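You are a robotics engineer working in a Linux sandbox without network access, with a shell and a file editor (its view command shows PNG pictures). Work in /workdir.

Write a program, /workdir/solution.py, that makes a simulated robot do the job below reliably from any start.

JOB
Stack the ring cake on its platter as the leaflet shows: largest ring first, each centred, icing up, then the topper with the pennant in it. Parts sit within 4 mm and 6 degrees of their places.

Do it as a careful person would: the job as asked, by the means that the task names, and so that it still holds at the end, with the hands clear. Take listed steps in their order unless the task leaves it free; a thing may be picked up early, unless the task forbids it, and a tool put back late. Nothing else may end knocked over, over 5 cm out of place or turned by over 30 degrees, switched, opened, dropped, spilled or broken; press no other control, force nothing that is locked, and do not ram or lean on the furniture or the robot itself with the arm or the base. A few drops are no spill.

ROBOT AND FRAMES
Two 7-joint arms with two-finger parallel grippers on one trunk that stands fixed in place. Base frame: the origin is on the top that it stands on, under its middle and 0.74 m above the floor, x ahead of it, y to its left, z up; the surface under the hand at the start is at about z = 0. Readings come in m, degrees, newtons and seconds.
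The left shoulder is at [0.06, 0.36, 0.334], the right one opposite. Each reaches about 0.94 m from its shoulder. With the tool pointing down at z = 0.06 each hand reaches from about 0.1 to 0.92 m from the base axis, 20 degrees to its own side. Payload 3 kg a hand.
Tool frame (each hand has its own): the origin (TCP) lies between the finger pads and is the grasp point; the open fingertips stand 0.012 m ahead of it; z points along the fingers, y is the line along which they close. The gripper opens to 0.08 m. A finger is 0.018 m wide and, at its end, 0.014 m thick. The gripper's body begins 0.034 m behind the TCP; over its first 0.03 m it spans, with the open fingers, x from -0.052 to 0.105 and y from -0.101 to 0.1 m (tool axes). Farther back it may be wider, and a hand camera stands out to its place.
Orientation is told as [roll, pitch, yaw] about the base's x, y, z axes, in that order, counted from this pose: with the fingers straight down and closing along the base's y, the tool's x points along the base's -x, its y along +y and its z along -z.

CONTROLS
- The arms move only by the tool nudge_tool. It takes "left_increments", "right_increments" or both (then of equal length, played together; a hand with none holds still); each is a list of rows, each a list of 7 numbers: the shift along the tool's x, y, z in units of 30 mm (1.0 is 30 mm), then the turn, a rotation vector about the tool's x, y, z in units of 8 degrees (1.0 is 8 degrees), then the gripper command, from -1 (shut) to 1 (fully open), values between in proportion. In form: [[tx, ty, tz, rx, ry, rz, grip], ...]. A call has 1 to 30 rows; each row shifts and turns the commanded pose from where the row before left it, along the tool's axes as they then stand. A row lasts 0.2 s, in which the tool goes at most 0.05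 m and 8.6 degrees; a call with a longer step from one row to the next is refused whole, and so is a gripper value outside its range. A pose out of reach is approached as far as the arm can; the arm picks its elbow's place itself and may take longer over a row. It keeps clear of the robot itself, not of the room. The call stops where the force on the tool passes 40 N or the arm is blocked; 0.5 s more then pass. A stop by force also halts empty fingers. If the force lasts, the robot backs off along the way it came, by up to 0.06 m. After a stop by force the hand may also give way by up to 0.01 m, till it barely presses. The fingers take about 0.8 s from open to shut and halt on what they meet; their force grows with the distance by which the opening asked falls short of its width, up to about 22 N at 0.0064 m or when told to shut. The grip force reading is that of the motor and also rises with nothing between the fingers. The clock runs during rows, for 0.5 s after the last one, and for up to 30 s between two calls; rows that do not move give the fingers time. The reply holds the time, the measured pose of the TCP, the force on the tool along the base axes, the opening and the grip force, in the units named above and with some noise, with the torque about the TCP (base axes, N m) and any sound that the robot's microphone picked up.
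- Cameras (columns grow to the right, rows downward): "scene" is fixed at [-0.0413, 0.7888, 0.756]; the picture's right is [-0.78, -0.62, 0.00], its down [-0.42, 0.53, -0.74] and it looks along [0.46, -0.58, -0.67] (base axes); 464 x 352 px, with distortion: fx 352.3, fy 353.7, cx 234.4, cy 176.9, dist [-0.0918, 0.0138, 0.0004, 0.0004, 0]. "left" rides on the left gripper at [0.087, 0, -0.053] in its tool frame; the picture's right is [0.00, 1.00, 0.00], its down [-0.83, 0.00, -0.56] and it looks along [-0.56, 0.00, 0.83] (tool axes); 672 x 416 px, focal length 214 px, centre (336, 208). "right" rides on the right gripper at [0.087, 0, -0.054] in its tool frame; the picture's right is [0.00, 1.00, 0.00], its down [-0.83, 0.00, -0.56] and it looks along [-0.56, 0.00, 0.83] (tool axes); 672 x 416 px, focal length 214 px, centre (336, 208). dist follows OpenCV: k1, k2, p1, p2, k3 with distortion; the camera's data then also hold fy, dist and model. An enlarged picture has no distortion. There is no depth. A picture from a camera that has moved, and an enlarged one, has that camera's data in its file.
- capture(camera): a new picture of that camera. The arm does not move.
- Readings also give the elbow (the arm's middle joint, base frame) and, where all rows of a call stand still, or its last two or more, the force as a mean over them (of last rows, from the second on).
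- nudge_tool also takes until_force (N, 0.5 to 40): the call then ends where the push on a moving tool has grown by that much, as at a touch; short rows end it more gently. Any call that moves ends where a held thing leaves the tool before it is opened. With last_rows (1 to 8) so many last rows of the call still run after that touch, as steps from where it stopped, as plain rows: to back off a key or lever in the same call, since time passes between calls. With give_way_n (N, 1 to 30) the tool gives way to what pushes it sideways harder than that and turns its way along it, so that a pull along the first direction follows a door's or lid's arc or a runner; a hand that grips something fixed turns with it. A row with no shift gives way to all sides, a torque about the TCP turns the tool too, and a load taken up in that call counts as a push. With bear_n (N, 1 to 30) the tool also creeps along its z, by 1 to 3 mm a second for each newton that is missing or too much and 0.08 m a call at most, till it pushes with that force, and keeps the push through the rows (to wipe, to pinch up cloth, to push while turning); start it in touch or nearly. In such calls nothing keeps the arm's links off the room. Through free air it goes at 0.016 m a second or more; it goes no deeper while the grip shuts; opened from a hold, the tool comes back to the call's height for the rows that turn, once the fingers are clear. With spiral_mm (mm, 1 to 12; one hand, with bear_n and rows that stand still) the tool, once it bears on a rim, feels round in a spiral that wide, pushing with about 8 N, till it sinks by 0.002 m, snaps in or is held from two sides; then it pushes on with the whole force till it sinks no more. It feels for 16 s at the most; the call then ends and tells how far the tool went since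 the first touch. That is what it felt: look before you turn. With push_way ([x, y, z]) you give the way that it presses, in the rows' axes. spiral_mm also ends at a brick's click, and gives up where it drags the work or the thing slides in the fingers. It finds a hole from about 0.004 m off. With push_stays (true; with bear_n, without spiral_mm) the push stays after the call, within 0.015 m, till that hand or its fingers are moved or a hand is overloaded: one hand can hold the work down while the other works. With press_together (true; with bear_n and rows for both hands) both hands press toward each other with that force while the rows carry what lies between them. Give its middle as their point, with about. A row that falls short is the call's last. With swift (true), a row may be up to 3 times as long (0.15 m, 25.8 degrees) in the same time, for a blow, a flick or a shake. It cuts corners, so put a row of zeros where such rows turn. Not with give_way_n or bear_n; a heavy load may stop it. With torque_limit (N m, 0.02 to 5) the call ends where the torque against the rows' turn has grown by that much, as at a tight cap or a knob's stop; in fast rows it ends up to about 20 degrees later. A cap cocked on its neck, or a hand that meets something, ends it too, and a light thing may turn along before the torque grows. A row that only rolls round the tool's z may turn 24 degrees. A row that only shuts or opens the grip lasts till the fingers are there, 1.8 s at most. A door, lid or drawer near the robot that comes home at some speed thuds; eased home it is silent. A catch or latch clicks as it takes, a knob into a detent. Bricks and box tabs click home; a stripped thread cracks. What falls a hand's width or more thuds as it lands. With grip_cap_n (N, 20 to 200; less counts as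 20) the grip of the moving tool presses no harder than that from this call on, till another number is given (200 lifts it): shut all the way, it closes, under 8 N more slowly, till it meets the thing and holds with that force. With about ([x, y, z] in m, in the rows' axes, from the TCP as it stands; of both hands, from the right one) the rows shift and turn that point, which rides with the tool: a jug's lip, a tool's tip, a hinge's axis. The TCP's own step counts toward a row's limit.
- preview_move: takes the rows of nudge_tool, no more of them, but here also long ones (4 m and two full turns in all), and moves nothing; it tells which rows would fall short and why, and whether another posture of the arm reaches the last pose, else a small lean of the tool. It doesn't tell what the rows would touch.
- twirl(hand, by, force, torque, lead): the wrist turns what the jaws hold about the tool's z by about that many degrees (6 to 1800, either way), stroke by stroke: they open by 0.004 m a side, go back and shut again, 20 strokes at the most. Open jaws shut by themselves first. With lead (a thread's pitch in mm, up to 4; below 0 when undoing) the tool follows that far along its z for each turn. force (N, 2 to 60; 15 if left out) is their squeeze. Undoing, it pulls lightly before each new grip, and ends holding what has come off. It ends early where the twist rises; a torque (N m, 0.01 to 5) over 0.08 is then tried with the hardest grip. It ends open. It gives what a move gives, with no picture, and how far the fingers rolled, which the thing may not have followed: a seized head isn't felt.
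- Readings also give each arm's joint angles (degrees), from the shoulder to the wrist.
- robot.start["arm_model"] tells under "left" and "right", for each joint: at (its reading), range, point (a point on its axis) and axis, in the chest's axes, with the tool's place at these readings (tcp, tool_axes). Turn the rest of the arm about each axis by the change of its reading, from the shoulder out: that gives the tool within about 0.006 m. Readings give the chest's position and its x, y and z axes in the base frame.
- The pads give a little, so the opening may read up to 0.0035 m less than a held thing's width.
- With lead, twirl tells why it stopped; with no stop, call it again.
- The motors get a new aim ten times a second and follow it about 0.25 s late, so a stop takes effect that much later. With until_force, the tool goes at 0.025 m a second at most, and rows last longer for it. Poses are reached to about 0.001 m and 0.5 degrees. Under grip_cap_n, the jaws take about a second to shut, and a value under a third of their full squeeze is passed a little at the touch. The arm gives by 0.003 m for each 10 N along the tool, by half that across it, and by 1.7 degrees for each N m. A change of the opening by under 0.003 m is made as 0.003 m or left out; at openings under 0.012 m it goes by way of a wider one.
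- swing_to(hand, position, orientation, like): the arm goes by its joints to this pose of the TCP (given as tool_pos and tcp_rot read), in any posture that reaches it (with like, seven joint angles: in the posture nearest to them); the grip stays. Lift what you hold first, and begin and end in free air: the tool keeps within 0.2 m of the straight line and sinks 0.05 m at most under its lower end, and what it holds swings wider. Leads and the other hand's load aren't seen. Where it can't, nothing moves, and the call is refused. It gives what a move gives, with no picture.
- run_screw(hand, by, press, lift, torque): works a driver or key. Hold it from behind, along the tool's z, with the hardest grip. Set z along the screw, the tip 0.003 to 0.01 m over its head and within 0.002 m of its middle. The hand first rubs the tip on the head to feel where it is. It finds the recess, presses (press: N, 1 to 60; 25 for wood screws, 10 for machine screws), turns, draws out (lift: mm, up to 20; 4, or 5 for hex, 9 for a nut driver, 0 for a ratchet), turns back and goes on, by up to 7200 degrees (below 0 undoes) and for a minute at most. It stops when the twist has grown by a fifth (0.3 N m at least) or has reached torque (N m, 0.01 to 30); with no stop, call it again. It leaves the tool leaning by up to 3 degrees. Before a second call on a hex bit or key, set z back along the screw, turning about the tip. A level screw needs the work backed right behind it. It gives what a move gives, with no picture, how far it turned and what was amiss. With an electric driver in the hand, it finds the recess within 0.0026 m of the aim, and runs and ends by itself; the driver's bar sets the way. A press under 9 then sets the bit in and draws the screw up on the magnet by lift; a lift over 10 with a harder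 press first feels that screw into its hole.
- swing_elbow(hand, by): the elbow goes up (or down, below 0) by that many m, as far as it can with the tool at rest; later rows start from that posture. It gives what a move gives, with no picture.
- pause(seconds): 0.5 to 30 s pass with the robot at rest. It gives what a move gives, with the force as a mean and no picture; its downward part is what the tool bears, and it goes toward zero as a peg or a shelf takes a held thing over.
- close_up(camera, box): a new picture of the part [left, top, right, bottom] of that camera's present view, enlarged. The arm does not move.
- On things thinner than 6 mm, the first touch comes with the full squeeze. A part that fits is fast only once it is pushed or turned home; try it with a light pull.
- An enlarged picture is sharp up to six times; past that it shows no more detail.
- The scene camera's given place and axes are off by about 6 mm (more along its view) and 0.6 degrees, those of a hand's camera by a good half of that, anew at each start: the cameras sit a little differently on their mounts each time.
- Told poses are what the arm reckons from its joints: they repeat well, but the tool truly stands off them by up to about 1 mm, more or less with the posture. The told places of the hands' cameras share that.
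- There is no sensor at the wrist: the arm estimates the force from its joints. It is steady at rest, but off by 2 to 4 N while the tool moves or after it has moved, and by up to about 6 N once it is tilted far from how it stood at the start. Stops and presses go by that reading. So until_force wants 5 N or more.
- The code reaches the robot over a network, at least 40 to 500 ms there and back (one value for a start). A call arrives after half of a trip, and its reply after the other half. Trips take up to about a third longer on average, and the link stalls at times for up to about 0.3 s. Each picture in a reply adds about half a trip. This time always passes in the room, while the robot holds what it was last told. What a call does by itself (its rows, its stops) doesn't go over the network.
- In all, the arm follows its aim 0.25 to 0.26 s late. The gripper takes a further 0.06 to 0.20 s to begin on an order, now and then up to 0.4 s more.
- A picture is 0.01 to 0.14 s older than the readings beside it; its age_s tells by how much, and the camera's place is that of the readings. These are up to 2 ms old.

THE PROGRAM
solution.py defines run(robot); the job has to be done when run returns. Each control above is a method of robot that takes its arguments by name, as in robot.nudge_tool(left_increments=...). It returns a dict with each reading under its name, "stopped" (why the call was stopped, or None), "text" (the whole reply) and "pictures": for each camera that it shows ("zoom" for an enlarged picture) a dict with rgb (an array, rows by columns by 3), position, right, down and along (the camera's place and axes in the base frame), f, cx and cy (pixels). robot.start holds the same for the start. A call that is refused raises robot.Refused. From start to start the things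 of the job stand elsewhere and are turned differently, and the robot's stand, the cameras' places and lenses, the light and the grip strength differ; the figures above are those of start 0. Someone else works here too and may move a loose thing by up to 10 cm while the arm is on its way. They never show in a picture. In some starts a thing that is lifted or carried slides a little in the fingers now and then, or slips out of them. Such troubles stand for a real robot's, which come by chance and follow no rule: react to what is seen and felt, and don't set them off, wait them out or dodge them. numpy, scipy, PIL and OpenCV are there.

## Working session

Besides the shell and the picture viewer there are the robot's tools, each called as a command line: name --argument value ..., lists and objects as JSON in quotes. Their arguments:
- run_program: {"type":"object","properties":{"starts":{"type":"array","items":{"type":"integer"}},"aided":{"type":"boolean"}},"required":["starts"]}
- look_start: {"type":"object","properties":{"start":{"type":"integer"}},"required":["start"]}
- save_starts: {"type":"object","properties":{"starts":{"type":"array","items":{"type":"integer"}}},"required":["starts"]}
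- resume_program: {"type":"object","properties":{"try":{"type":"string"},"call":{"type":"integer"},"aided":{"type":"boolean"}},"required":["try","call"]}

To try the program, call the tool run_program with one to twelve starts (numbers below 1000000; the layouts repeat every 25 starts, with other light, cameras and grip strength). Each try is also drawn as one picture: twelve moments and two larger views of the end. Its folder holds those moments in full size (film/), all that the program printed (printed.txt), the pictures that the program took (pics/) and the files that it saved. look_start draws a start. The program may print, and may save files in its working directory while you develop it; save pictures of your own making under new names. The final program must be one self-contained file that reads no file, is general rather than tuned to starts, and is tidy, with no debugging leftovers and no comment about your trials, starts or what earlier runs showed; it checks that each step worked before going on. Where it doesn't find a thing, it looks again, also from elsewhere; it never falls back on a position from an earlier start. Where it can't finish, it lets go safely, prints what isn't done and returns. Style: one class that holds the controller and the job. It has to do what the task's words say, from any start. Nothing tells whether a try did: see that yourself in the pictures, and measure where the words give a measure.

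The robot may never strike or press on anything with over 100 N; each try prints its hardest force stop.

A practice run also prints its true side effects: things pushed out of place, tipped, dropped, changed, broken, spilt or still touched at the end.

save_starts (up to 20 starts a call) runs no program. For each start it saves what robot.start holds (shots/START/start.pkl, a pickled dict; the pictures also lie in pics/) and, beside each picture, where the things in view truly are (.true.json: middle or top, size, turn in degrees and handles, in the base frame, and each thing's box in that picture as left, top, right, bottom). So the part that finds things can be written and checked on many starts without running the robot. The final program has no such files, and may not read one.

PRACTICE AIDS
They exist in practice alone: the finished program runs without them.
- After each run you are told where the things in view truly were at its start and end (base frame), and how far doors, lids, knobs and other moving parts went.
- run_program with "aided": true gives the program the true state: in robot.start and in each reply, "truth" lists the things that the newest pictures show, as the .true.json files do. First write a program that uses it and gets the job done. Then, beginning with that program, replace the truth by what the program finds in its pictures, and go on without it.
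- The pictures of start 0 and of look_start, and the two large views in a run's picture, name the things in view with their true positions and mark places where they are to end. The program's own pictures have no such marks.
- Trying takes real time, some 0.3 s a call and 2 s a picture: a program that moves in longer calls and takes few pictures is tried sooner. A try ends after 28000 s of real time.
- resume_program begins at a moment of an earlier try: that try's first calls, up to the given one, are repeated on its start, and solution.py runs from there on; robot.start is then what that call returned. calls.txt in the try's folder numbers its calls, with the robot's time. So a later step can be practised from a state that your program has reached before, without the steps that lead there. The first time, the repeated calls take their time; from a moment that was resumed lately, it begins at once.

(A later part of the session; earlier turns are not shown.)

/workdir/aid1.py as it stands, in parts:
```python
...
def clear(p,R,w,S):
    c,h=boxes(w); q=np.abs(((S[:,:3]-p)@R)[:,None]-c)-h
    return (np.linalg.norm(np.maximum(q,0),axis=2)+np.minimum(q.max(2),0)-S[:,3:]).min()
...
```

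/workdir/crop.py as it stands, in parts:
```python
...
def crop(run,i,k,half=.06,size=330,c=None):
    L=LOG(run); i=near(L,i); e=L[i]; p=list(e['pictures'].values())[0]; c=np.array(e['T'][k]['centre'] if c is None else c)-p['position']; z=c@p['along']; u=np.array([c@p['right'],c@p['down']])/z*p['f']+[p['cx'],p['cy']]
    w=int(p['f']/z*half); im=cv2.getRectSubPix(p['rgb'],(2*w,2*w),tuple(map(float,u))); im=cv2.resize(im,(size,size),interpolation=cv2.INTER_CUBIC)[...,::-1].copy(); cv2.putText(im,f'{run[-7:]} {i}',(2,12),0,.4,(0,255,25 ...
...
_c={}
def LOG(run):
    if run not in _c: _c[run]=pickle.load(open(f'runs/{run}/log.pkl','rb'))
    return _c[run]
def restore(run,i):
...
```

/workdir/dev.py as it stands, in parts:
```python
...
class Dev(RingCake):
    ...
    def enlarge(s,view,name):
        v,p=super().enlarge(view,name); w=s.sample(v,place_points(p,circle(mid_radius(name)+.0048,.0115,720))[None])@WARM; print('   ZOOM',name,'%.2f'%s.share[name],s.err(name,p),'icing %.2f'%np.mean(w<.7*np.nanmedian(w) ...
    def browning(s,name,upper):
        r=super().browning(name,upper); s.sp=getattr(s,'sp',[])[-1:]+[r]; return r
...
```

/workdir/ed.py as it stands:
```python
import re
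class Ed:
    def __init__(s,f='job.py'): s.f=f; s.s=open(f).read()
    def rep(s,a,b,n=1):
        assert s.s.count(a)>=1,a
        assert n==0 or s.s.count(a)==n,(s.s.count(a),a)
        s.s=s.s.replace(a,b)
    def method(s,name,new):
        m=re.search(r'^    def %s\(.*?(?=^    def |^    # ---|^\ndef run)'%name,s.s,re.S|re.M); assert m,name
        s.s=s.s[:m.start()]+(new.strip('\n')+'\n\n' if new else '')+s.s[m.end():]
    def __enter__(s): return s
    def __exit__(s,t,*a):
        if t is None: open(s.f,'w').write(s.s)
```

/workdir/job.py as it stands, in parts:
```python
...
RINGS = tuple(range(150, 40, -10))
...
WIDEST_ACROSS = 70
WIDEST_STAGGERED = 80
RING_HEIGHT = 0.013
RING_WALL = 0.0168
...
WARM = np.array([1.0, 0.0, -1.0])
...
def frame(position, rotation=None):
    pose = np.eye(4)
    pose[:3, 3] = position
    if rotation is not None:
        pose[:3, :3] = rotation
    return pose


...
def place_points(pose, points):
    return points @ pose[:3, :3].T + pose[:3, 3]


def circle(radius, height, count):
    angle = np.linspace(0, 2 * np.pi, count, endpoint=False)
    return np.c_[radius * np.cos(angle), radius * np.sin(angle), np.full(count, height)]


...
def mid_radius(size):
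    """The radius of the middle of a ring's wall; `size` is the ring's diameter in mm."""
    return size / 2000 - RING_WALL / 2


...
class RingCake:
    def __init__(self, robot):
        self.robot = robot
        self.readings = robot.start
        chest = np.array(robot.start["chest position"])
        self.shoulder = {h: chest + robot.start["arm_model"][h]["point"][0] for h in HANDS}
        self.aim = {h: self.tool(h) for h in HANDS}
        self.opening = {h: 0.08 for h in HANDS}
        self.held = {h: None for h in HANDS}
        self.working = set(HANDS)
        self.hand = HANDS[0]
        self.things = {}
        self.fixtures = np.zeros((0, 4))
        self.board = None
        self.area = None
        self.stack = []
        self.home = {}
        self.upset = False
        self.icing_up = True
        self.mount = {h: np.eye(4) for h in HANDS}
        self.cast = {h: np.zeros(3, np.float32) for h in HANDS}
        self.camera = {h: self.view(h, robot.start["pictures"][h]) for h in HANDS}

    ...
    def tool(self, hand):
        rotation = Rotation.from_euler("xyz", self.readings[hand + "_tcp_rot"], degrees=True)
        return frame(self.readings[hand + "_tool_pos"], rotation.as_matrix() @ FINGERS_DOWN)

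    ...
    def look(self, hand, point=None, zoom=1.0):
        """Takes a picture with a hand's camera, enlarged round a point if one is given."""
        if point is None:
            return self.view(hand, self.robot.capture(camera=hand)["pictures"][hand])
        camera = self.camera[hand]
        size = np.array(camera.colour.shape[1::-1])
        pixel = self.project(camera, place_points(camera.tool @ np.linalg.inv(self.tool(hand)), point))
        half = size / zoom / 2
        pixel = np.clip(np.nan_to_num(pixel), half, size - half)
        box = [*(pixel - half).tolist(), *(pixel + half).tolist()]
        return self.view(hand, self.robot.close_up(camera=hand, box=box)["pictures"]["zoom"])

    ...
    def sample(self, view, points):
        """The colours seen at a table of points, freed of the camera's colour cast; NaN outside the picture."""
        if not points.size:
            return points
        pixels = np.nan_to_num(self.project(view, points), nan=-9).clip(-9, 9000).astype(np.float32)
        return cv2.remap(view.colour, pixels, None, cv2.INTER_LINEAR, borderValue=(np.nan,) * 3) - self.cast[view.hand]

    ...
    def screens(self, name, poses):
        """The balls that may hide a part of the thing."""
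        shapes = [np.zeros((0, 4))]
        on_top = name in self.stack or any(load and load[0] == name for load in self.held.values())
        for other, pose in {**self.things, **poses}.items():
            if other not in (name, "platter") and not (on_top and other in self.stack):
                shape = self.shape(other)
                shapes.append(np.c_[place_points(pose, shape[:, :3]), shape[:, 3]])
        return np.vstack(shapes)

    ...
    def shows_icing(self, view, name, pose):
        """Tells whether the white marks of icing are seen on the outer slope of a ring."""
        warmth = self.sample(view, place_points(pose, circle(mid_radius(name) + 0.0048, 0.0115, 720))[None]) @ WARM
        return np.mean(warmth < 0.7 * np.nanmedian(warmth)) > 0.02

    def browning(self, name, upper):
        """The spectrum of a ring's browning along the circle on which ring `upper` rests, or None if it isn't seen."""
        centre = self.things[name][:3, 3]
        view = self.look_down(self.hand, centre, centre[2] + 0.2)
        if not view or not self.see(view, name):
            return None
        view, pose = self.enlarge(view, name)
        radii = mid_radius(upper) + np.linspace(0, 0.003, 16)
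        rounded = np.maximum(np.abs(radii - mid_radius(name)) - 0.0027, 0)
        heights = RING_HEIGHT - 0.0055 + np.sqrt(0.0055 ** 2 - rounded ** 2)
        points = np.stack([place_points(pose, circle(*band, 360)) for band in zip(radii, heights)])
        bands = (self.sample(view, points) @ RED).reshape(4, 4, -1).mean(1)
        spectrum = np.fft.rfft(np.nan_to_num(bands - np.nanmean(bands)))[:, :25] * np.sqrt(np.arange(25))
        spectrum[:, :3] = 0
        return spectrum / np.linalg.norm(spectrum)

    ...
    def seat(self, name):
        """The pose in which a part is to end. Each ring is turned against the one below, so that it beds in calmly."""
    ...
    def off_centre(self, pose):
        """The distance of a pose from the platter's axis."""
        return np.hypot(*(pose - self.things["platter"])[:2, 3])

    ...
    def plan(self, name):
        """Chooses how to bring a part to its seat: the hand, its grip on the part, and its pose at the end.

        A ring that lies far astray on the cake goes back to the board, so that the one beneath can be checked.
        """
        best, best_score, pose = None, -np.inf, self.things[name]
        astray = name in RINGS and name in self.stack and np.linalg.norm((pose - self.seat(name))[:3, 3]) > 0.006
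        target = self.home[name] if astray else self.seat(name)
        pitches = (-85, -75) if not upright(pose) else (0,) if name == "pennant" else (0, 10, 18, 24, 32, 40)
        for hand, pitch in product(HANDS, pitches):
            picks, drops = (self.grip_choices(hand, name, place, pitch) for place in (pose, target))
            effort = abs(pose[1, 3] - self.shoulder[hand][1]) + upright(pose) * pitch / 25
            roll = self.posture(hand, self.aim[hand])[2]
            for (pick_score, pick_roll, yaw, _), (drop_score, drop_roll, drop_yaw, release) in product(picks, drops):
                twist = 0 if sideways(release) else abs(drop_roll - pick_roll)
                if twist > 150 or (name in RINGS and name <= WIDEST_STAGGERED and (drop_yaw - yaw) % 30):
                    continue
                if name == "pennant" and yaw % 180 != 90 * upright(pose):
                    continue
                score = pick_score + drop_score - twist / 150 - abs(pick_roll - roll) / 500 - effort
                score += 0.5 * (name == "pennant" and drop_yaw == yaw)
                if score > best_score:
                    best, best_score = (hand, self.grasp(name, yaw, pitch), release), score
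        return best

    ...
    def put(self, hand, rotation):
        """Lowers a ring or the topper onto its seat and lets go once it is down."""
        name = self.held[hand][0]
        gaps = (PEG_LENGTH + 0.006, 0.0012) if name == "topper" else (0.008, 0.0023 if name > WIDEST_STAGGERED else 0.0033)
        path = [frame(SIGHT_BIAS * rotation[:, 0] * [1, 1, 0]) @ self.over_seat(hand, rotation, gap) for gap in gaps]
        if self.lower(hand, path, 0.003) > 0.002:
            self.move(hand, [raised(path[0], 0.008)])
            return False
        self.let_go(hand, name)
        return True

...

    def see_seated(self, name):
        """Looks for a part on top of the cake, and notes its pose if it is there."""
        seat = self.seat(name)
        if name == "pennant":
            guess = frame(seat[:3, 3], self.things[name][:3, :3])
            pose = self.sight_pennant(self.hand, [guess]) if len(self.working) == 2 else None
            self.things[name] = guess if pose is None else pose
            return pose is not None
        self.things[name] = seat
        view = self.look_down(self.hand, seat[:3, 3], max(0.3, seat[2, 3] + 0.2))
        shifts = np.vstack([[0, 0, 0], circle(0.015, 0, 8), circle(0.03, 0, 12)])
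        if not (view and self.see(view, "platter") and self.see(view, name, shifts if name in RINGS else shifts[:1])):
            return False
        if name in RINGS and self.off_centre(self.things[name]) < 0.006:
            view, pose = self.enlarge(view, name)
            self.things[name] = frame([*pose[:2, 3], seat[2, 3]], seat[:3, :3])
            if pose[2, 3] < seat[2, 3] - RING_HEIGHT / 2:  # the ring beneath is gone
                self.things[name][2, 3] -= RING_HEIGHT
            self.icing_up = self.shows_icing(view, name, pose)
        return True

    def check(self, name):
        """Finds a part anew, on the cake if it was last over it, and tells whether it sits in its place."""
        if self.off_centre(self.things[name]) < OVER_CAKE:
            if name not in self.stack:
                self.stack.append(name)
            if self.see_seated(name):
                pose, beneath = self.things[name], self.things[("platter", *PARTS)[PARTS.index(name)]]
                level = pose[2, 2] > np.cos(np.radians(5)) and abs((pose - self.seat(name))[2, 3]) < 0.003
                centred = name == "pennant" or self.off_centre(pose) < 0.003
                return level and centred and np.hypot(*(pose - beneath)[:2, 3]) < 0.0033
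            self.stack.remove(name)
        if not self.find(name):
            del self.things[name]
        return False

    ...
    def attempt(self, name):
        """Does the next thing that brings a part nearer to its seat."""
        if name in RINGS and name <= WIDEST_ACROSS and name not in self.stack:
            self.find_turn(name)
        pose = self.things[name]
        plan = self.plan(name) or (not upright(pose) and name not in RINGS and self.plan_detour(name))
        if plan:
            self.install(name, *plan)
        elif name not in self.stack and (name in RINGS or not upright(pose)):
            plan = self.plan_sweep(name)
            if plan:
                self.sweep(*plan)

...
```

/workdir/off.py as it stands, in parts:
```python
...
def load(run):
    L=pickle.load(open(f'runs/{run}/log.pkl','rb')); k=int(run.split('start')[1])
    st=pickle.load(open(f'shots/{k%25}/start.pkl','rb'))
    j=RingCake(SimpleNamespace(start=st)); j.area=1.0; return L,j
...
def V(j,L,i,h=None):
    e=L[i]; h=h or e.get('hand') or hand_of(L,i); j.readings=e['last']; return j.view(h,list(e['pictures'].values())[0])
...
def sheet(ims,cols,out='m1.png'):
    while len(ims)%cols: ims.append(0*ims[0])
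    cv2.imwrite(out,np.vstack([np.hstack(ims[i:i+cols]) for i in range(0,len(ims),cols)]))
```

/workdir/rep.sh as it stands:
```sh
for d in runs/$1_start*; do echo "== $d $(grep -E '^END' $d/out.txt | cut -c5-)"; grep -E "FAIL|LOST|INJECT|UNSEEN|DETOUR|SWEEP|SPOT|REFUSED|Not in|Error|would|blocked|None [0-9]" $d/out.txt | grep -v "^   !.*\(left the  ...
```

run_program --starts '[40,59,16,28]' --aided true

```text
start 40: the program ran to its end; ended at 568 s after 398 calls; force stops 0; side effects: none; picture: runs/048_start40/film.png
truly, at the start (base frame, m): almond cake ring middle [0.44, -0.255, 0.012], turned -90.0 degrees; almond cake ring middle [0.445, -0.075, 0.012], turned -90.0 degrees; almond cake ring middle [0.45, 0.445, 0.012], turned -90.0 degrees; almond cake ring middle [0.285, 0.005, 0.012], turned -90.0 degrees; almond cake ring middle [0.31, 0.385, 0.012], turned -90.0 degrees; almond cake ring middle [0.295, -0.14, 0.012], turned -90.0 degrees; almond cake ring middle [0.284, -0.264, 0.012], turned -111.0 degrees; almond cake ring middle [0.47, 0.07, 0.012], turned -90.0 degrees; almond cake ring middle [0.465, 0.31, 0.012], turned -90.0 degrees; almond cake ring middle [0.331, 0.525, 0.012], turned -61.0 degrees; almond cake ring middle [0.44, -0.255, 0.012], turned -90.0 degrees; striped cake topper middle [0.485, 0.225, 0.029], turned -90.0 degrees; cake pennant middle [0.485, 0.14, 0.046], turned -90.0 degrees; ring cake leaflet middle [0.63, 0.095, 0.133], turned -90.0 degrees; yellow t-shirt middle [0.356, -0.425, 0.045], its own corners (two of the hem, then the upper outer ends) [[0.354, -0.488, 0.007], [0.351, -0.436, 0.006], [0.452, -0.369, 0.006], [0.273, -0.474, 0.006]], the middle of its top edge [0.38, -0.372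, 0.021], 16% lying open; washing trug middle [0.36, -0.427, 0.035], turned -90.0 degrees
truly, at the end (base frame, m): almond cake ring middle [0.299, 0.201, 0.032], turned -30.0 degrees; almond cake ring middle [0.299, 0.201, 0.045], turned -55.0 degrees; almond cake ring middle [0.299, 0.2, 0.058], turned -140.0 degrees; almond cake ring middle [0.299, 0.199, 0.071], turned -85.0 degrees; almond cake ring middle [0.3, 0.2, 0.084], turned -130.0 degrees; almond cake ring middle [0.3, 0.2, 0.097], turned -64.0 degrees; almond cake ring middle [0.325, 0.184, 0.11], turned -73.0 degrees; almond cake ring middle [0.3, 0.202, 0.122], turned -79.0 degrees; almond cake ring middle [0.299, 0.2, 0.135], turned -124.0 degrees; almond cake ring middle [0.299, 0.199, 0.148], turned -110.0 degrees; almond cake ring middle [0.299, 0.2, 0.161], turned -35.0 degrees; striped cake topper middle [0.299, 0.2, 0.177], turned -72.0 degrees; cake pennant middle [0.298, 0.18, 0.215], turned -91.0 degrees

start 59: the program ran to its end; ended at 489 s after 364 calls; force stops 0; side effects: none; picture: runs/048_start59/film.png
truly, at the start (base frame, m): almond cake ring middle [0.44, -0.255, 0.012], turned -90.0 degrees; almond cake ring middle [0.445, -0.075, 0.012], turned -90.0 degrees; almond cake ring middle [0.51, 0.436, 0.012], turned 178.0 degrees; almond cake ring middle [0.285, 0.005, 0.012], turned -90.0 degrees; almond cake ring middle [0.31, 0.385, 0.012], turned -90.0 degrees; almond cake ring middle [0.295, -0.14, 0.012], turned -90.0 degrees; almond cake ring middle [0.29, -0.275, 0.012], turned -90.0 degrees; almond cake ring middle [0.47, 0.07, 0.012], turned -90.0 degrees; almond cake ring middle [0.465, 0.31, 0.012], turned -90.0 degrees; almond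 cake ring middle [0.33, 0.498, 0.012], turned -90.0 degrees; almond cake ring middle [0.44, -0.255, 0.012], turned -90.0 degrees; striped cake topper middle [0.485, 0.225, 0.029], turned -90.0 degrees; cake pennant middle [0.485, 0.14, 0.046], turned -90.0 degrees; cake platter middle [0.3, 0.2, 0.015], turned -90.0 degrees; ring cake leaflet middle [0.63, 0.095, 0.133], turned -90.0 degrees; pastry board middle [0.36, 0.095, 0.013], turned -90.0 degrees
truly, at the end (base frame, m): almond cake ring middle [0.299, 0.198, 0.032], turned -29.0 degrees; almond cake ring middle [0.299, 0.199, 0.045], turned -55.0 degrees; almond cake ring middle [0.299, 0.201, 0.058], turned 128.0 degrees; almond cake ring middle [0.3, 0.199, 0.071], turned -85.0 degrees; almond cake ring middle [0.299, 0.199, 0.084], turned -130.0 degrees; almond cake ring middle [0.3, 0.198, 0.097], turned -64.0 degrees; almond cake ring middle [0.3, 0.199, 0.11], turned -59.0 degrees; almond cake ring middle [0.299, 0.199, 0.123], turned -74.0 degrees; almond cake ring middle [0.3, 0.2, 0.136], turned -120.0 degrees; almond cake ring middle [0.299, 0.201, 0.149], turned -137.0 degrees; almond cake ring middle [0.3, 0.198, 0.162], turned -33.0 degrees; striped cake topper middle [0.3, 0.198, 0.178], turned -73.0 degrees; cake pennant middle [0.299, 0.178, 0.215], turned -89.0 degrees

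start 16: the program ran to its end; ended at 603 s after 360 calls; force stops 0; side effects: none; picture: runs/048_start16/film.png
truly, at the start (base frame, m): almond cake ring middle [0.44, -0.255, 0.012], turned -90.0 degrees; almond cake ring middle [0.445, -0.075, 0.012], turned -90.0 degrees; almond cake ring middle [0.45, 0.445, 0.012], turned -90.0 degrees; almond cake ring middle [0.285, 0.005, 0.012], turned -90.0 degrees; almond cake ring middle [0.31, 0.385, 0.012], turned -90.0 degrees; almond cake ring middle [0.295, -0.14, 0.012], turned -90.0 degrees; almond cake ring middle [0.29, -0.275, 0.012], turned -90.0 degrees; almond cake ring middle [0.47, 0.07, 0.012], turned -90.0 degrees; almond cake ring middle [0.449, 0.314, 0.012], turned -73.0 degrees; almond cake ring middle [0.33, 0.498, 0.012], turned -90.0 degrees; almond cake ring middle [0.44, -0.255, 0.012], turned -90.0 degrees; striped cake topper middle [0.485, 0.225, 0.029], turned -90.0 degrees; cake pennant middle [0.485, 0.14, 0.046], turned -90.0 degrees; ring cake leaflet middle [0.63, 0.095, 0.133], turned -90.0 degrees; cake platter middle [0.3, 0.2, 0.015], turned -90.0 degrees; yellow t-shirt middle [0.356, -0.425, 0.045], its own corners (two of the hem, then the upper outer ends) [[0.354, -0.488, 0.007], [0.351, -0.436, 0.006], [0.452, -0.369, 0.006], [0.273, -0.474, 0.006]], the middle of its top edge [0.38, -0.372, 0.021], 16% lying open
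truly, at the end (base frame, m): almond cake ring middle [0.299, 0.201, 0.032], turned -30.0 degrees; almond cake ring middle [0.299, 0.201, 0.045], turned -56.0 degrees; almond cake ring middle [0.299, 0.2, 0.058], turned -140.0 degrees; almond cake ring middle [0.299, 0.2, 0.071], turned -85.0 degrees; almond cake ring middle [0.3, 0.2, 0.149], turned -134.0 degrees; almond cake ring middle [0.299, 0.199, 0.162], turned -59.0 degrees; striped cake topper middle [0.3, 0.199, 0.178], turned -72.0 degrees; cake pennant middle [0.301, 0.179, 0.215], turned -88.0 degrees

start 28: the program ran to its end; ended at 499 s after 370 calls; force stops 0; side effects: none; picture: runs/048_start28/film.png
truly, at the start (base frame, m): almond cake ring middle [0.44, -0.255, 0.012], turned -90.0 degrees; almond cake ring middle [0.445, -0.075, 0.012], turned -90.0 degrees; almond cake ring middle [0.45, 0.445, 0.012], turned -90.0 degrees; almond cake ring middle [0.285, 0.005, 0.012], turned -90.0 degrees; almond cake ring middle [0.31, 0.385, 0.012], turned -90.0 degrees; almond cake ring middle [0.295, -0.14, 0.012], turned -90.0 degrees; almond cake ring middle [0.273, -0.269, 0.012], turned -35.0 degrees; almond cake ring middle [0.47, 0.07, 0.012], turned -90.0 degrees; almond cake ring middle [0.465, 0.31, 0.012], turned -90.0 degrees; almond cake ring middle [0.33, 0.498, 0.012], turned -90.0 degrees; almond cake ring middle [0.44, -0.255, 0.012], turned -90.0 degrees; striped cake topper middle [0.485, 0.225, 0.029], turned -90.0 degrees; cake pennant middle [0.485, 0.14, 0.046], turned -90.0 degrees; ring cake leaflet middle [0.63, 0.095, 0.133], turned -90.0 degrees; cake platter middle [0.3, 0.2, 0.015], turned -90.0 degrees; pastry board middle [0.36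, 0.095, 0.013], turned -90.0 degrees
truly, at the end (base frame, m): almond cake ring middle [0.299, 0.199, 0.032], turned -30.0 degrees; almond cake ring middle [0.299, 0.2, 0.045], turned -55.0 degrees; almond cake ring middle [0.299, 0.201, 0.058], turned -140.0 degrees; almond cake ring middle [0.299, 0.2, 0.071], turned -85.0 degrees; almond cake ring middle [0.299, 0.2, 0.084], turned -130.0 degrees; almond cake ring middle [0.299, 0.199, 0.097], turned -65.0 degrees; almond cake ring middle [0.299, 0.201, 0.11], turned 5.0 degrees; almond cake ring middle [0.299, 0.2, 0.123], turned -75.0 degrees; almond cake ring middle [0.3, 0.201, 0.136], turned -120.0 degrees; almond cake ring middle [0.299, 0.2, 0.149], turned -136.0 degrees; almond cake ring middle [0.299, 0.2, 0.162], turned -32.0 degrees; striped cake topper middle [0.299, 0.2, 0.178], turned -73.0 degrees; cake pennant middle [0.299, 0.179, 0.215], turned -87.0 degrees
```

```bash
cd /workdir; bash rep.sh 048; sed -n '/^PLAN 90/,/^PLAN 50/p' runs/048_start40/out.txt | cut -c1-220; grep -h ZOOM runs/048*/out.txt | awk '{split($4,a,","); z[$2]=z[$2]" "a[3]; ic[$2]=ic[$2]" "$6; sh[$2]=sh[$2]" "$3} END{for(k in z) print k,"z",z[k],"| icing",ic[k]}' | sort -n
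```

```text
== runs/048_start16 150:-1,1 140:-1,1 130:-1,0 120:-1,0 110:0,0 100:0,0 90:0,1 80:0,1 70:-1,0 60:0,0 50:-1,-1 topper:0,-1 pennant:1,-3/3 602.0
== runs/048_start28 150:-1,-1 140:-1,0 130:-1,1 120:-1,0 110:-1,0 100:-1,-1 90:-1,1 80:-1,0 70:0,1 60:-1,0 50:-1,0 topper:-1,0 pennant:-1,-3/3 498.9
   see 140 0.07 0.5,57.2,-0.4 FAIL
   SPOT 140 True 1.00 -1.7,-0.2,-0.4 61
   check 140 FAIL 143.0,-331.9,-33.0 true 143.0,-332.0,-19.6 0 100.0
== runs/048_start40 150:-1,1 140:-1,1 130:-1,0 120:-1,-1 110:0,0 100:0,0 90:25,-16 80:0,2 70:-1,0 60:-1,-1 50:-1,0 topper:-1,0 pennant:-2,-2/3 568.1
   SPOT pennant True 0.85 FALLEN mid [0.223, 0.165, 0.018] tilt 90 head -127 | [0.485, 0.14, 0.046] tilt 3 yaw -90.0 346
   SPOT pennant False 0.08 [0.485, 0.14, 0.046] tilt 3 yaw -90.0 354
   SPOT pennant True 0.79 4.5,1.4,1.0 360
   SPOT pennant True 0.67 -1.2,-0.8,1.0 368
   check pennant FAIL 185.6,-43.7,-169.0 true 185.0,-41.5,-22.0 3 516.3
== runs/048_start59 150:-1,-2 140:-1,-1 130:-1,1 120:0,-1 110:-1,-1 100:0,-2 90:0,-1 80:-1,-1 70:0,0 60:-1,1 50:0,-2 topper:0,-2 pennant:-1,-4 488.7
   see platter 0.45 -0.6,-0.9,0.0 FAIL
   SPOT platter True 0.67 -0.3,-1.0,0.0 45
PLAN 90 ('right', ([0.285, -0.261, 0.021], 40, 24), ([0.3, 0.204, 0.119], 80, 24)) 245.1 167
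   see 90 1.00 -1.1,0.6,-0.4 
   see 90 0.98 -1.0,0.4,-0.4 
   grip 0.029 0.0272 0.1 z 0.022 
   held 90 1.00 d 0.0,0.0,0.0 err -0.4,-1.0,0.2 tilt 0.2/0 0.0272 0.1
   see platter 0.96 -0.8,0.7,0.0 
   see platter 0.94 -1.1,0.8,0.0 
   see 90 1.00 -0.8,0.8,-0.4 
   ZOOM 90 1.00 -0.8,0.9,-0.8 icing 0.17
   check 90  -0.8,0.1,0.0 true -1.0,0.0,78.4 0 273.1
PLAN 80 ('right', ([0.47, 0.071, 0.019], 30, 0), ([0.299, 0.201, 0.13], 45, 0)) 273.1 188
   see 80 0.99 -1.2,0.6,-0.4 
   see 80 0.95 -1.3,0.6,-0.4 
   grip 0.0183 0.017 0.1 z 0.0184 
   held 80 0.87 d 0.0,0.0,0.0 err -1.0,-0.6,-0.5 tilt 0.4/0 0.017 0.1
   see platter 0.97 -0.9,1.1,0.0 
   MOVED 90 [0.299, 0.2, 0.11] [0.326, 0.184, 0.11] tilt 0 nudge_tool 292.7 L [0.1899, 0.7101, 0.3542] R [0.2986, 0.2007, 0.1324]
   see platter 0.75 -0.8,0.7,0.0 
   see 80 1.00 -0.7,0.9,-0.4 
   ZOOM 80 0.96 -0.8,1.0,-0.6 icing 0.18
   check 80  0.1,2.3,0.0 true 0.0,2.0,91.4 0 298.4
   see 80 0.98 -0.8,1.0,-0.4 
   ZOOM 80 0.96 -0.8,1.0,-0.2 icing 0.18
   see 70 1.00 -0.5,0.5,-0.4 
   ZOOM 70 1.00 -0.5,0.5,0.2 icing 0.19
   TURN 70 0.90/0.36 mirror 0.52 rel -11 true -11.0 err 0
PLAN 70 ('left', ([0.467, 0.309, 0.021], -26, 18), ([0.3, 0.199, 0.145], -60, 18)) 308.8 219
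   see 70 1.00 -0.0,-0.0,-0.4 
   see 70 0.99 -0.1,-0.4,-0.4 
   grip 0.065 0.0653 1.6 z 0.0205 
   held 70 0.96 d 0.0,0.0,0.0 err 0.6,0.2,0.3 tilt 0.3/0 0.0653 1.7
   see platter 0.97 0.0,-1.2,0.0 
   see platter 0.77 -0.1,-0.5,0.0 
   see 70 1.00 0.4,-0.5,0.6 
   ZOOM 70 0.98 0.4,-0.6,1.2 icing 0.16
   check 70  -0.5,-0.0,0.0 true -1.0,0.0,103.4 0 341.5
   see 70 1.00 0.4,-0.6,0.6 
   ZOOM 70 0.96 0.5,-0.6,1.3 icing 0.16
   see 60 0.93 0.1,-0.1,-0.4 
   ZOOM 60 0.89 0.1,0.0,-0.2 icing 0.17
   TURN 60 0.88/0.44 mirror 0.68 rel -296 true 63.0 err 1
PLAN 60 ('left', ([0.334, 0.525, 0.021], 4, 18), ([0.302, 0.198, 0.158], -45, 18)) 350.7 253
   see 60 0.95 0.0,-0.0,-0.4 
   see 60 0.95 -0.2,-0.2,-0.4 
   grip 0.055 0.0555 1.4 z 0.0205 
   held 60 0.88 d 0.0,0.0,0.0 err -0.6,-0.1,0.2 tilt 0.4/0 0.0555 1.4
   see platter 1.00 0.2,-0.9,0.0 
   see platter 0.77 0.1,-0.6,0.0 
   see 60 1.00 0.4,-0.3,0.6 
   ZOOM 60 1.00 0.5,-0.4,2.3 icing 0.14
   check 60  -0.6,-0.8,0.0 true -1.0,-1.0,116.4 0 376.1
   see 60 1.00 0.4,-0.3,0.6 
   ZOOM 60 1.00 0.4,-0.3,2.1 icing 0.14
   see 50 1.00 -0.6,-0.8,-0.4 
   ZOOM 50 1.00 -0.6,-0.8,0.3 icing 0.15
   TURN 50 0.88/0.32 mirror 0.65 rel 20 true 20.0 err 0
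PLAN 50 ('right', ([0.44, -0.255, 0.02], 45, 10), ([0.3, 0.201, 0.17], 100, 10)) 386.0 285
50 z  0.2 2.3 0.5 3.5 0.3 2.4 0.0 2.1 | icing  0.18 0.16 0.17 0.16 0.15 0.17 0.19 0.18
60 z  0.1 0.5 0.7 0.5 1.7 1.7 -0.2 2.3 2.1 0.1 0.0 0.2 | icing  0.19 0.19 0.19 0.18 0.18 0.18 0.17 0.14 0.14 0.18 0.20 0.19
70 z  -0.2 -0.1 -0.6 0.5 0.7 0.8 0.2 1.2 1.3 0.6 -0.4 -0.3 | icing  0.17 0.18 0.18 0.18 0.18 0.18 0.19 0.16 0.16 0.19 0.18 0.18
80 z  -0.6 -0.7 0.2 0.0 -0.6 -0.2 -0.6 -0.5 | icing  0.17 0.18 0.18 0.18 0.18 0.18 0.18 0.18
90 z  -1.0 -0.1 -0.8 -0.6 | icing  0.18 0.17 0.17 0.17
100 z  -1.0 -0.4 -0.7 -0.7 | icing  0.18 0.18 0.18 0.18
110 z  -1.5 -0.4 -0.8 -1.6 | icing  0.18 0.17 0.16 0.18
120 z  -1.0 -0.2 -1.0 -0.8 | icing  0.17 0.18 0.18 0.18
130 z  -1.2 -0.6 -1.1 -1.4 | icing  0.19 0.18 0.16 0.19
140 z  -1.1 -0.2 -0.9 -0.8 | icing  0.19 0.19 0.19 0.19
150 z  -0.6 0.2 -0.5 0.1 | icing  0.20 0.20 0.20 0.22
```

View /workdir/runs/048_start40/film.png

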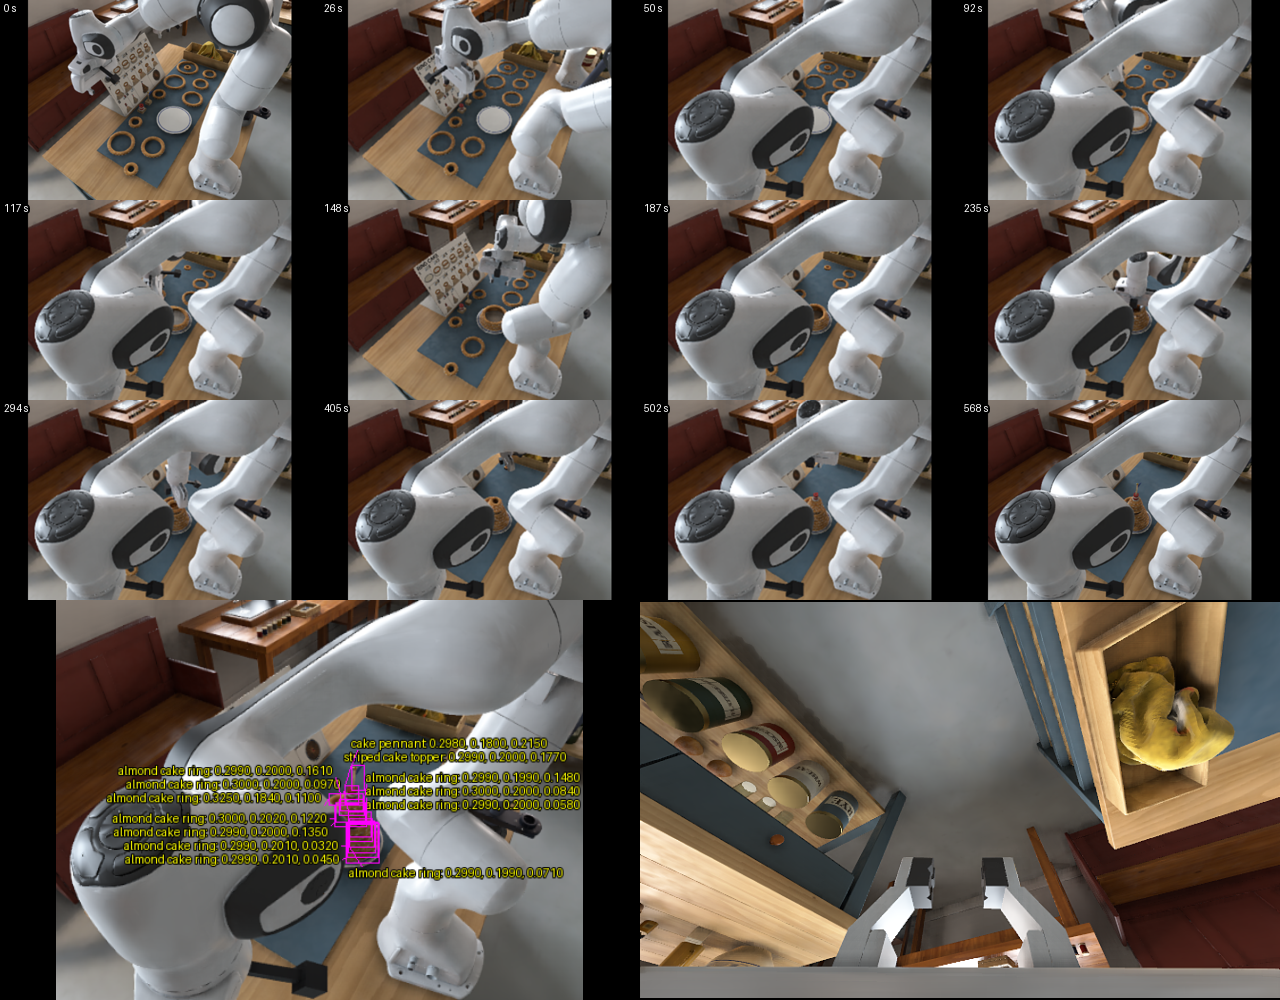

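```bash
cd /workdir; cat t31.py; ls runs | awk -F_ '{print $1}' | uniq -c | tr '\n' ' '; ls runs/*/log.pkl | wc -l; du -sh runs; df -h . | tail -1
```

```text
import pickle,sys,glob,numpy as np
rows=[]
for f in sorted(glob.glob('runs/0*_start*/log.pkl')):
    if f<'runs/014': continue
    try: L=pickle.load(open(f,'rb'))
    except Exception as e: continue
    L=[e for e in L if 'time' in e.get('r',{})] if isinstance(L,list) and L and 'r' in L[0] else []
    for a,b,c in zip(L,L[1:],L[2:]):
        for h in('left','right'):
            ra,rb=a['r'],b['r']
            if h+'_gripper_width' not in ra or 'T' not in a or h+'_gripper_width' not in rb: continue
            k=a.get('held')
            if k in(70,60,50) and rb[h+'_gripper_width']-ra[h+'_gripper_width']>.006 and .08<ra[h+'_tool_pos'][2]<.19 and k in a['T'] and np.hypot(*np.subtract(a['T'][k]['centre'],a['T'][k+10]['centre'])[:2])<.006:
                d=lambda n:np.hypot(*np.subtract(c['T'][n]['centre'],a['T'][n]['centre'])[:2])*1000
                ph=(a['T'][k]['yaw']-a['T'][k+10]['yaw']+15)%30-15
                rows.append((abs(ph),f[5:-8],k,round((a['T'][k]['centre'][2]-a['T'][k+10]['centre'][2]-.013)*1000),a['T'][k]['tilt'],round(max(d(k),d(k+10)))))
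rows.sort()
print(len(rows)); print(' '.join('%d:%s/%d g%d t%d m%d|'%(r[0],r[1].replace('_start','-'),*r[2:]) for r in rows if r[0]<12 or r[5]>2))
      1 003       1 004       1 005       1 006       3 007       3 008      10 009       2 010       8 011       3 012       2 013       1 014       4 015       4 016       8 017       1 018       1 019       1 020       1 021       1 022       1 023       1 024       1 025       1 026       1 027       6 028       3 029       3 030       8 031       4 032       1 033       1 034       1 035       1 036       1 037       1 038       6 039       1 042       8 043       4 044       5 045       1 046       4 047       4 048 75
7.1G	runs
/dev/vda        252G  8.7G   73G  11% /
```

```bash
cd /workdir; cat > t39.py <<'EOF'
import pickle,sys,glob,os,numpy as np
from collections import defaultdict
cache=pickle.load(open('t39.pkl','rb')) if os.path.exists('t39.pkl') else {}
for f in sorted(glob.glob('runs/0*_start*/log.pkl')):
    if f<'runs/014' or f in cache: continue
    try: L=pickle.load(open(f,'rb'))
    except Exception as e: continue
    if not(isinstance(L,list) and L and 'T' in L[0]): continue
    cache[f]=[(e['m'],e.get('held'),{k:(t['centre'],t['yaw'],t['tilt']) for k,t in e['T'].items() if isinstance(k,int)}) for e in L]
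pickle.dump(cache,open('t39.pkl','wb'))
R=defaultdict(list)
for f,L in cache.items():
    for k in range(140,40,-10):
        # moments at which ring k comes to be let go over the ring beneath
        for i in range(2,len(L)-8):
            if L[i][1]==k and L[i+1][1]!=k:
                for n in range(i,max(i-6,0),-1):
                    T=L[n][2]
                    if L[n][1]!=k: break
                a=L[i-2][2]; c=L[i+6][2]
                if k not in a or k+10 not in a or np.hypot(*np.subtract(a[k][0],a[k+10][0])[:2])>.006 or a[k][0][2]<.03: continue
                d=lambda n:np.hypot(*np.subtract(c[n][0],a[n][0])[:2])*1000
                R[k].append((round(abs((a[k][1]-a[k+10][1]+15)%30-15)),round(d(k)),round(d(k+10)),f[5:-8].replace('_start','-')))
for k,v in R.items():
    H=np.bincount([r[0] for r in v],minlength=16); print(k,len(v),' '.join(map(str,H)),'| kicks:',[r for r in sorted(v) if max(r[1:3])>2])
EOF
python t39.py
```

```text
140 46 7 0 0 0 4 12 1 0 0 0 6 2 0 1 2 11 | kicks: []
130 46 0 2 0 2 3 22 2 1 1 0 9 1 0 2 0 1 | kicks: []
120 46 4 0 1 2 1 12 2 0 1 2 6 0 0 1 1 13 | kicks: []
110 46 0 0 0 0 0 0 1 0 0 0 15 1 0 0 1 28 | kicks: []
100 46 13 2 0 0 1 27 1 0 0 1 0 0 0 0 0 1 | kicks: []
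90 45 3 1 0 1 5 10 3 2 0 6 4 1 1 2 3 3 | kicks: [(1, 59, 28, '015-0')]
80 44 3 0 0 0 2 9 4 0 2 3 7 2 0 1 2 9 | kicks: [(4, 1, 31, '048-40')]
70 46 0 2 2 1 0 0 2 0 1 1 9 1 0 1 5 21 | kicks: [(2, 17, 7, '031-16'), (14, 3, 2, '016-1')]
60 42 3 1 1 0 0 1 1 1 3 1 5 2 1 6 7 9 | kicks: [(0, 11, 13, '017-9'), (2, 3, 144, '043-32'), (5, 234, 532, '017-12'), (8, 6, 6, '016-7')]
50 41 0 1 3 1 0 1 2 1 1 4 3 2 1 2 14 5 | kicks: [(14, 6, 6, '016-7')]
```

```bash
cd /workdir; cat > t40.py <<'EOF'
from crop import *
ims=[]
for run,ks in (('048_start40',(140,120,100,90,80,70)),('048_start28',(130,110,80,60))):
    L=LOG(run)
    for i,e in enumerate(L):
        if e['m']=='close_up' and e['tag'].startswith('enlarge') and L[i-1]['tag'].startswith('see_seated') and e['state']['stack'][-1] in ks:
            im=cv2.resize(e['pictures']['zoom']['rgb'][:,128:544,::-1],(260,260),interpolation=cv2.INTER_AREA); cv2.putText(im,str(e['state']['stack'][-1]),(2,14),0,.5,(0,255,255)); ims.append(im)
sheet(ims,5)
EOF
python t40.py; sed -n '/^PLAN pennant/,$p' runs/048_start40/out.txt | cut -c1-200; sed -n '/^PLAN 150/,/^PLAN 140/p' runs/048_start59/out.txt | cut -c1-150
```

```text
PLAN pennant ('right', ([0.484, 0.159, 0.075], 90, 0), ([0.298, 0.201, 0.244], 90, 0)) 446.3 330
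   see pennant 0.82 -1.0,0.9,1.0 
   see pennant 0.96 -0.6,1.7,1.0 
   ! 456.3 nudge_tool stopped in row 7 (right hand): the force on the tool changed by as much as was asked; the commanded pose now l None 
   SHORT 10.0 [1.9, 0.1, 0.6]
   SPOT pennant True 0.85 FALLEN mid [0.223, 0.165, 0.018] tilt 90 head -127 | [0.485, 0.14, 0.046] tilt 3 yaw -90.0 346
   SPOT pennant False 0.08 [0.485, 0.14, 0.046] tilt 3 yaw -90.0 354
   SPOT pennant True 0.79 4.5,1.4,1.0 360
   SPOT pennant True 0.67 -1.2,-0.8,1.0 368
   check pennant FAIL 185.6,-43.7,-169.0 true 185.0,-41.5,-22.0 3 516.3
PLAN pennant ('right', ([0.484, 0.158, 0.075], 90, 0), ([0.298, 0.201, 0.244], 90, 0)) 516.3 368
   see pennant 0.93 -0.9,-0.0,1.0 
   see pennant 0.96 -0.6,0.9,1.0 
   grip 0.0 0.006 39.0 z 0.0753 
   see platter 0.72 -0.9,1.3,0.0 
   sight 0.93 ('-0.9,1.6,21.4', [1.4, -1.6], '-0.2,-0.5,0.6')
   sight 0.93 ('0.6,-0.2,2.9', [-0.3, -0.2], '-0.3,-0.6,0.5')
   sight 0.68 ('0.2,0.1,-26.0', [-1.0, -2.0], '-0.6,-0.0,0.5')
   check pennant  0.2,0.3,-0.0 true -2.0,-1.5,147.0 3 557.0
The cake is stacked, with topper and pennant.
END 150:-1,1 140:-1,1 130:-1,0 120:-1,-1 110:0,0 100:0,0 90:25,-16 80:0,2 70:-1,0 60:-1,-1 50:-1,0 topper:-1,0 pennant:-2,-2/3 568.1
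PLAN 150 ('right', ([0.422, -0.247, 0.019], -30, 0), ([0.282, 0.189, 0.039], 30, 0)) 49.7 29
   see 150 0.98 -0.6,-0.9,-0.4 
   see 150 0.98 -0.9,-1.2,-0.4 
   grip 0.08 0.0787 0.0 z 0.0187 
   held 150 0.83 d 0.0,0.0,0.0 err 0.6,-0.9,-0.2 tilt 0.3/0 0.0787 0.1
   see platter 0.45 -0.6,-0.9,0.0 FAIL
   SPOT platter True 0.67 -0.3,-1.0,0.0 45
   see platter 0.56 0.0,-1.2,0.0 
   see platter 0.98 -0.7,-1.5,0.0 
   see 150 1.00 -0.5,-1.2,-0.4 
   ZOOM 150 1.00 -0.6,-1.3,0.1 icing 0.22
   check 150  -0.9,-1.8,0.0 true -1.0,-2.0,0.4 0 89.2
PLAN 140 ('right', ([0.437, -0.077, 0.019], 0, 0), ([0.293, 0.194, 0.052], 35, 0)) 89.2 55
```

View /workdir/m1.png

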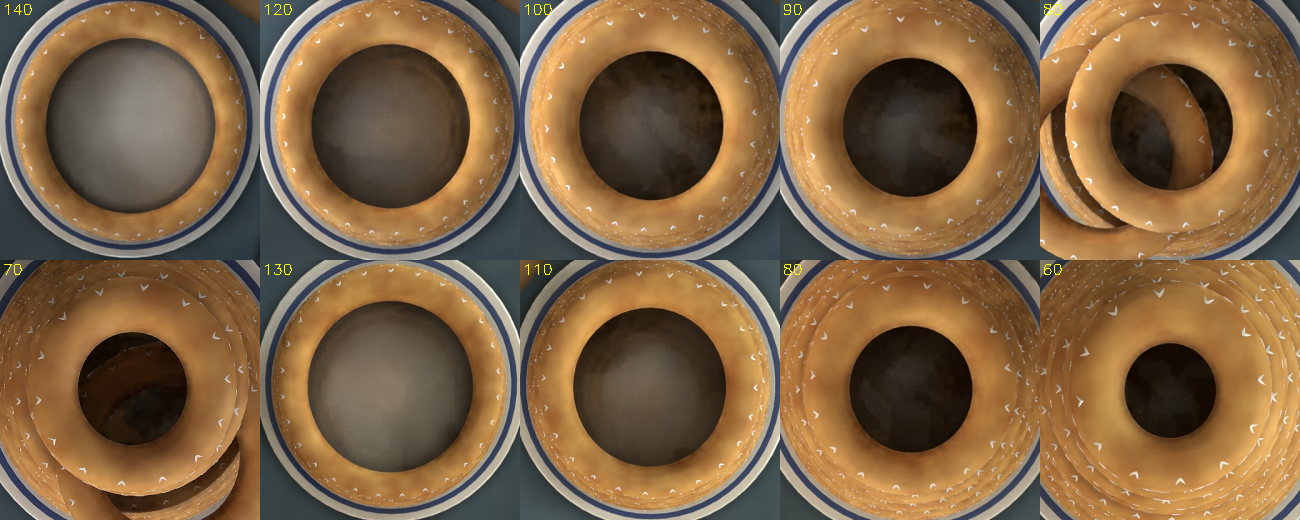

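```bash
cd /workdir; cat > t41.py <<'EOF'
from crop import *
import glob,crop
from collections import defaultdict
R=defaultdict(list)
for run in [g[5:] for r in sys.argv[1:] for g in sorted(glob.glob('runs/%s_*'%r))]:
    L=LOG(run); j=None
    for i,e in enumerate(L):
        if e['m']=='close_up' and e['tag'].startswith('enlarge') and L[i-1]['tag'].startswith('see_seated'):
            if j is None: L,j,v=restore(run,i)
            k=e['state']['stack'][-1]; v=V(j,L,i); p=e['state']['things'][k]; hole=k/2000-RING_WALL
            C=j.sample(v,np.stack([place_points(p,circle(hole-d,.006,120)) for d in np.arange(.0015,min(hole,.02),.002)])); top=j.sample(v,place_points(p,circle(mid_radius(k),.013,120))[None])[0]
            sm=lambda a:np.stack([np.roll(a,s,1) for s in range(-4,5)]).mean(0); w=sm(C@WARM); l=sm(C@LIGHT)-np.median(top@LIGHT)
            R[k].append('%.2f,%.2f/%.1f'%(w[0].max(),w[1:].max(),l.max()))
    crop._c.clear()
for k,v in R.items(): print(k,' '.join(v))
EOF
python t41.py 048
```

```text
150 0.24,0.17/0.5 0.25,0.19/0.5 0.27,0.20/0.4 0.29,0.24/0.4
140 0.30,0.29/0.2 0.31,0.31/0.3 0.32,0.34/0.2 0.41,0.44/0.2
130 0.43,0.49/0.0 0.42,0.42/0.0 0.48,0.55/0.1 0.51,0.55/0.0
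120 0.62,0.64/-0.3 0.61,0.62/-0.3 0.67,0.71/-0.3 0.78,0.79/-0.3
110 0.75,0.70/-0.4 0.76,0.70/-0.3 0.85,0.84/-0.4 1.00,0.92/-0.3
100 0.94,0.92/-0.4 0.90,0.94/-0.5 1.01,0.98/-0.5 1.09,1.10/-0.5
90 0.85,0.97/-0.6 1.00,1.02/-0.6 0.95,1.02/-0.6 1.02,0.98/-0.6
80 0.81,0.81/-0.7 0.85,0.86/-0.8 1.08,1.22/-0.3 0.96,0.95/-0.7
70 0.86,0.94/-0.8 0.94,0.94/-0.8 1.20,1.30/-1.1 0.91,0.90/-1.1
60 0.88,0.86/-1.1 0.98,1.00/-1.1 1.08,1.19/-1.2 1.01,0.90/-1.2
50 0.96,0.93/-1.6 1.00,0.94/-1.8 1.17,1.16/-1.3 1.13,1.06/-1.6
```

```bash
cd /workdir; python - <<'EOF'
s=open('t41.py').read()
a=s.index("            sm=lambda"); b=s.index("    crop._c")
s=s[:a]+"            g=(np.exp(C)@WARM)/np.median(np.exp(top)@WARM); R[k].append('%.2f,%.2f,%.2f'%(np.percentile(g[0],90),np.percentile(g[1:],90),np.percentile(g[1:],98)))\n"+s[b:]
open('t41.py','w').write(s)
EOF
python t41.py 048
```

```text
150 0.17,0.20,0.22 0.19,0.20,0.23 0.21,0.24,0.27 0.23,0.26,0.29
140 0.15,0.25,0.29 0.17,0.25,0.29 0.18,0.30,0.34 0.24,0.35,0.39
130 0.19,0.27,0.31 0.20,0.27,0.30 0.23,0.36,0.40 0.23,0.36,0.38
120 0.28,0.32,0.37 0.29,0.33,0.36 0.29,0.39,0.43 0.33,0.43,0.46
110 0.22,0.27,0.29 0.25,0.30,0.33 0.24,0.32,0.37 0.30,0.37,0.41
100 0.23,0.26,0.29 0.24,0.26,0.29 0.27,0.31,0.34 0.27,0.35,0.37
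90 0.23,0.22,0.26 0.22,0.22,0.25 0.24,0.23,0.28 0.30,0.28,0.31
80 0.18,0.18,0.21 0.19,0.19,0.22 0.49,0.80,0.85 0.20,0.21,0.24
70 0.17,0.17,0.19 0.18,0.18,0.19 0.35,0.43,0.45 0.20,0.20,0.22
60 0.17,0.17,0.18 0.18,0.18,0.18 0.32,0.23,0.33 0.19,0.19,0.23
50 0.17,0.16,0.18 0.19,0.16,0.17 0.24,0.17,0.27 0.20,0.18,0.19
```

```bash
cd /workdir; cat > e.py <<'EOF'
from ed import Ed
with Ed() as e:
    e.rep('''    def browning(''','''    def hole_is_clear(self, view, name, pose):
        """Tells whether a ring's hole is free of bright crust, as it is unless the ring beneath lies astray."""
        radii = np.r_[mid_radius(name), (name / 2000 - RING_WALL) * np.linspace(0.3, 0.85, 8)]
        points = np.stack([place_points(pose, circle(radius, RING_HEIGHT / 2, 90)) for radius in radii])
        gold = np.exp(self.sample(view, points)) @ WARM
        return np.mean(gold[1:] > 0.62 * np.nanmedian(gold[0])) < 0.08

    def browning(''')
    e.rep('''            view, pose = self.enlarge(view, name)
            self.things[name] = frame([*pose[:2, 3], seat[2, 3]], seat[:3, :3])
            if pose[2, 3] < seat[2, 3] - RING_HEIGHT / 2:  # the ring beneath is gone
                self.things[name][2, 3] -= RING_HEIGHT
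            self.icing_up = self.shows_icing(view, name, pose)
''','''            view, pose = self.enlarge(view, name)
            sunk = pose[2, 3] < seat[2, 3] - RING_HEIGHT / 2
            self.things[name] = frame([*pose[:2, 3], seat[2, 3] - sunk * RING_HEIGHT], seat[:3, :3])
            self.undermined = sunk or not self.hole_is_clear(view, name, pose)
            self.icing_up = self.shows_icing(view, name, pose)
''')
    e.rep('''        self.things[name] = seat
''','''        self.things[name], self.undermined = seat, False
''')
    e.rep('''            if self.see_seated(name):
                pose,''','''            if self.see_seated(name):
                pose,''')
    e.rep("return level and centred and np.hypot(*(pose - beneath)[:2, 3]) < 0.0033","return level and centred and np.hypot(*(pose - beneath)[:2, 3]) < 0.0033 and not self.undermined")
    e.rep('''name in self.stack and np.linalg.norm((pose - self.seat(name))[:3, 3]) > 0.006''','''name in self.stack and (self.undermined or self.off_centre(pose) > 0.006)''')
    e.rep('''        self.icing_up = True
''','''        self.undermined = False
        self.icing_up = True
''')
    e.rep("(name in RINGS and name <= WIDEST_STAGGERED and (drop_yaw - yaw) % 30)","(name in RINGS[1:] and (drop_yaw - yaw) % 30)")
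    e.rep("if name in RINGS and name <= WIDEST_ACROSS and name not in self.stack:","if name in RINGS[1:] and name not in self.stack:")
    e.rep("0.0023 if name > WIDEST_STAGGERED else 0.0033","0.0023 if name > 80 else 0.0033")
    e.rep("WIDEST_STAGGERED = 80\n","")
    e.rep('''        on_top = name in self.stack or any(load and load[0] == name for load in self.held.values())
        for other, pose in {**self.things, **poses}.items():
            if other not in (name, "platter") and not (on_top and other in self.stack):
''','''        carried = {load[0]: self.tool(hand) @ load[1] for hand, load in self.held.items() if load}
        on_top = name in self.stack or name in carried
        for other, pose in {**self.things, **carried, **poses}.items():
            if other not in (name, "platter") and not (on_top and other in self.stack):
''')
with Ed('dev.py') as e:
    e.rep('''    def browning(s''','''    def hole_is_clear(s,view,name,pose):
        radii = np.r_[mid_radius(name), (name / 2000 - RING_WALL) * np.linspace(0.3, 0.85, 8)]; g=np.exp(s.sample(view,np.stack([place_points(pose, circle(radius, RING_HEIGHT / 2, 90)) for radius in radii])))@WARM
        ok=super().hole_is_clear(view,name,pose); print('   HOLE',name,'%.2f'%(np.nanpercentile(g[1:],92)/np.nanmedian(g[0])),'' if ok else 'FAIL'); return ok
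    def browning(s''')
EOF
python e.py; python - <<'EOF'
import sys; sys.argv=['x']
from crop import *
run='048_start40'; L=LOG(run)
for i,e in enumerate(L):
    if e['m']=='close_up' and e['tag'].startswith('enlarge') and L[i-1]['tag'].startswith('see_seated'):
        L,j,v=restore(run,i); k=j.stack[-1]; print(k,j.hole_is_clear(v,k,j.things[k]),end='; ')
EOF
```

```text
150 True; 140 True; 130 True; 120 True; 110 True; 100 True; 90 True; 80 False; 70 True; 60 True; 50 True; 
```

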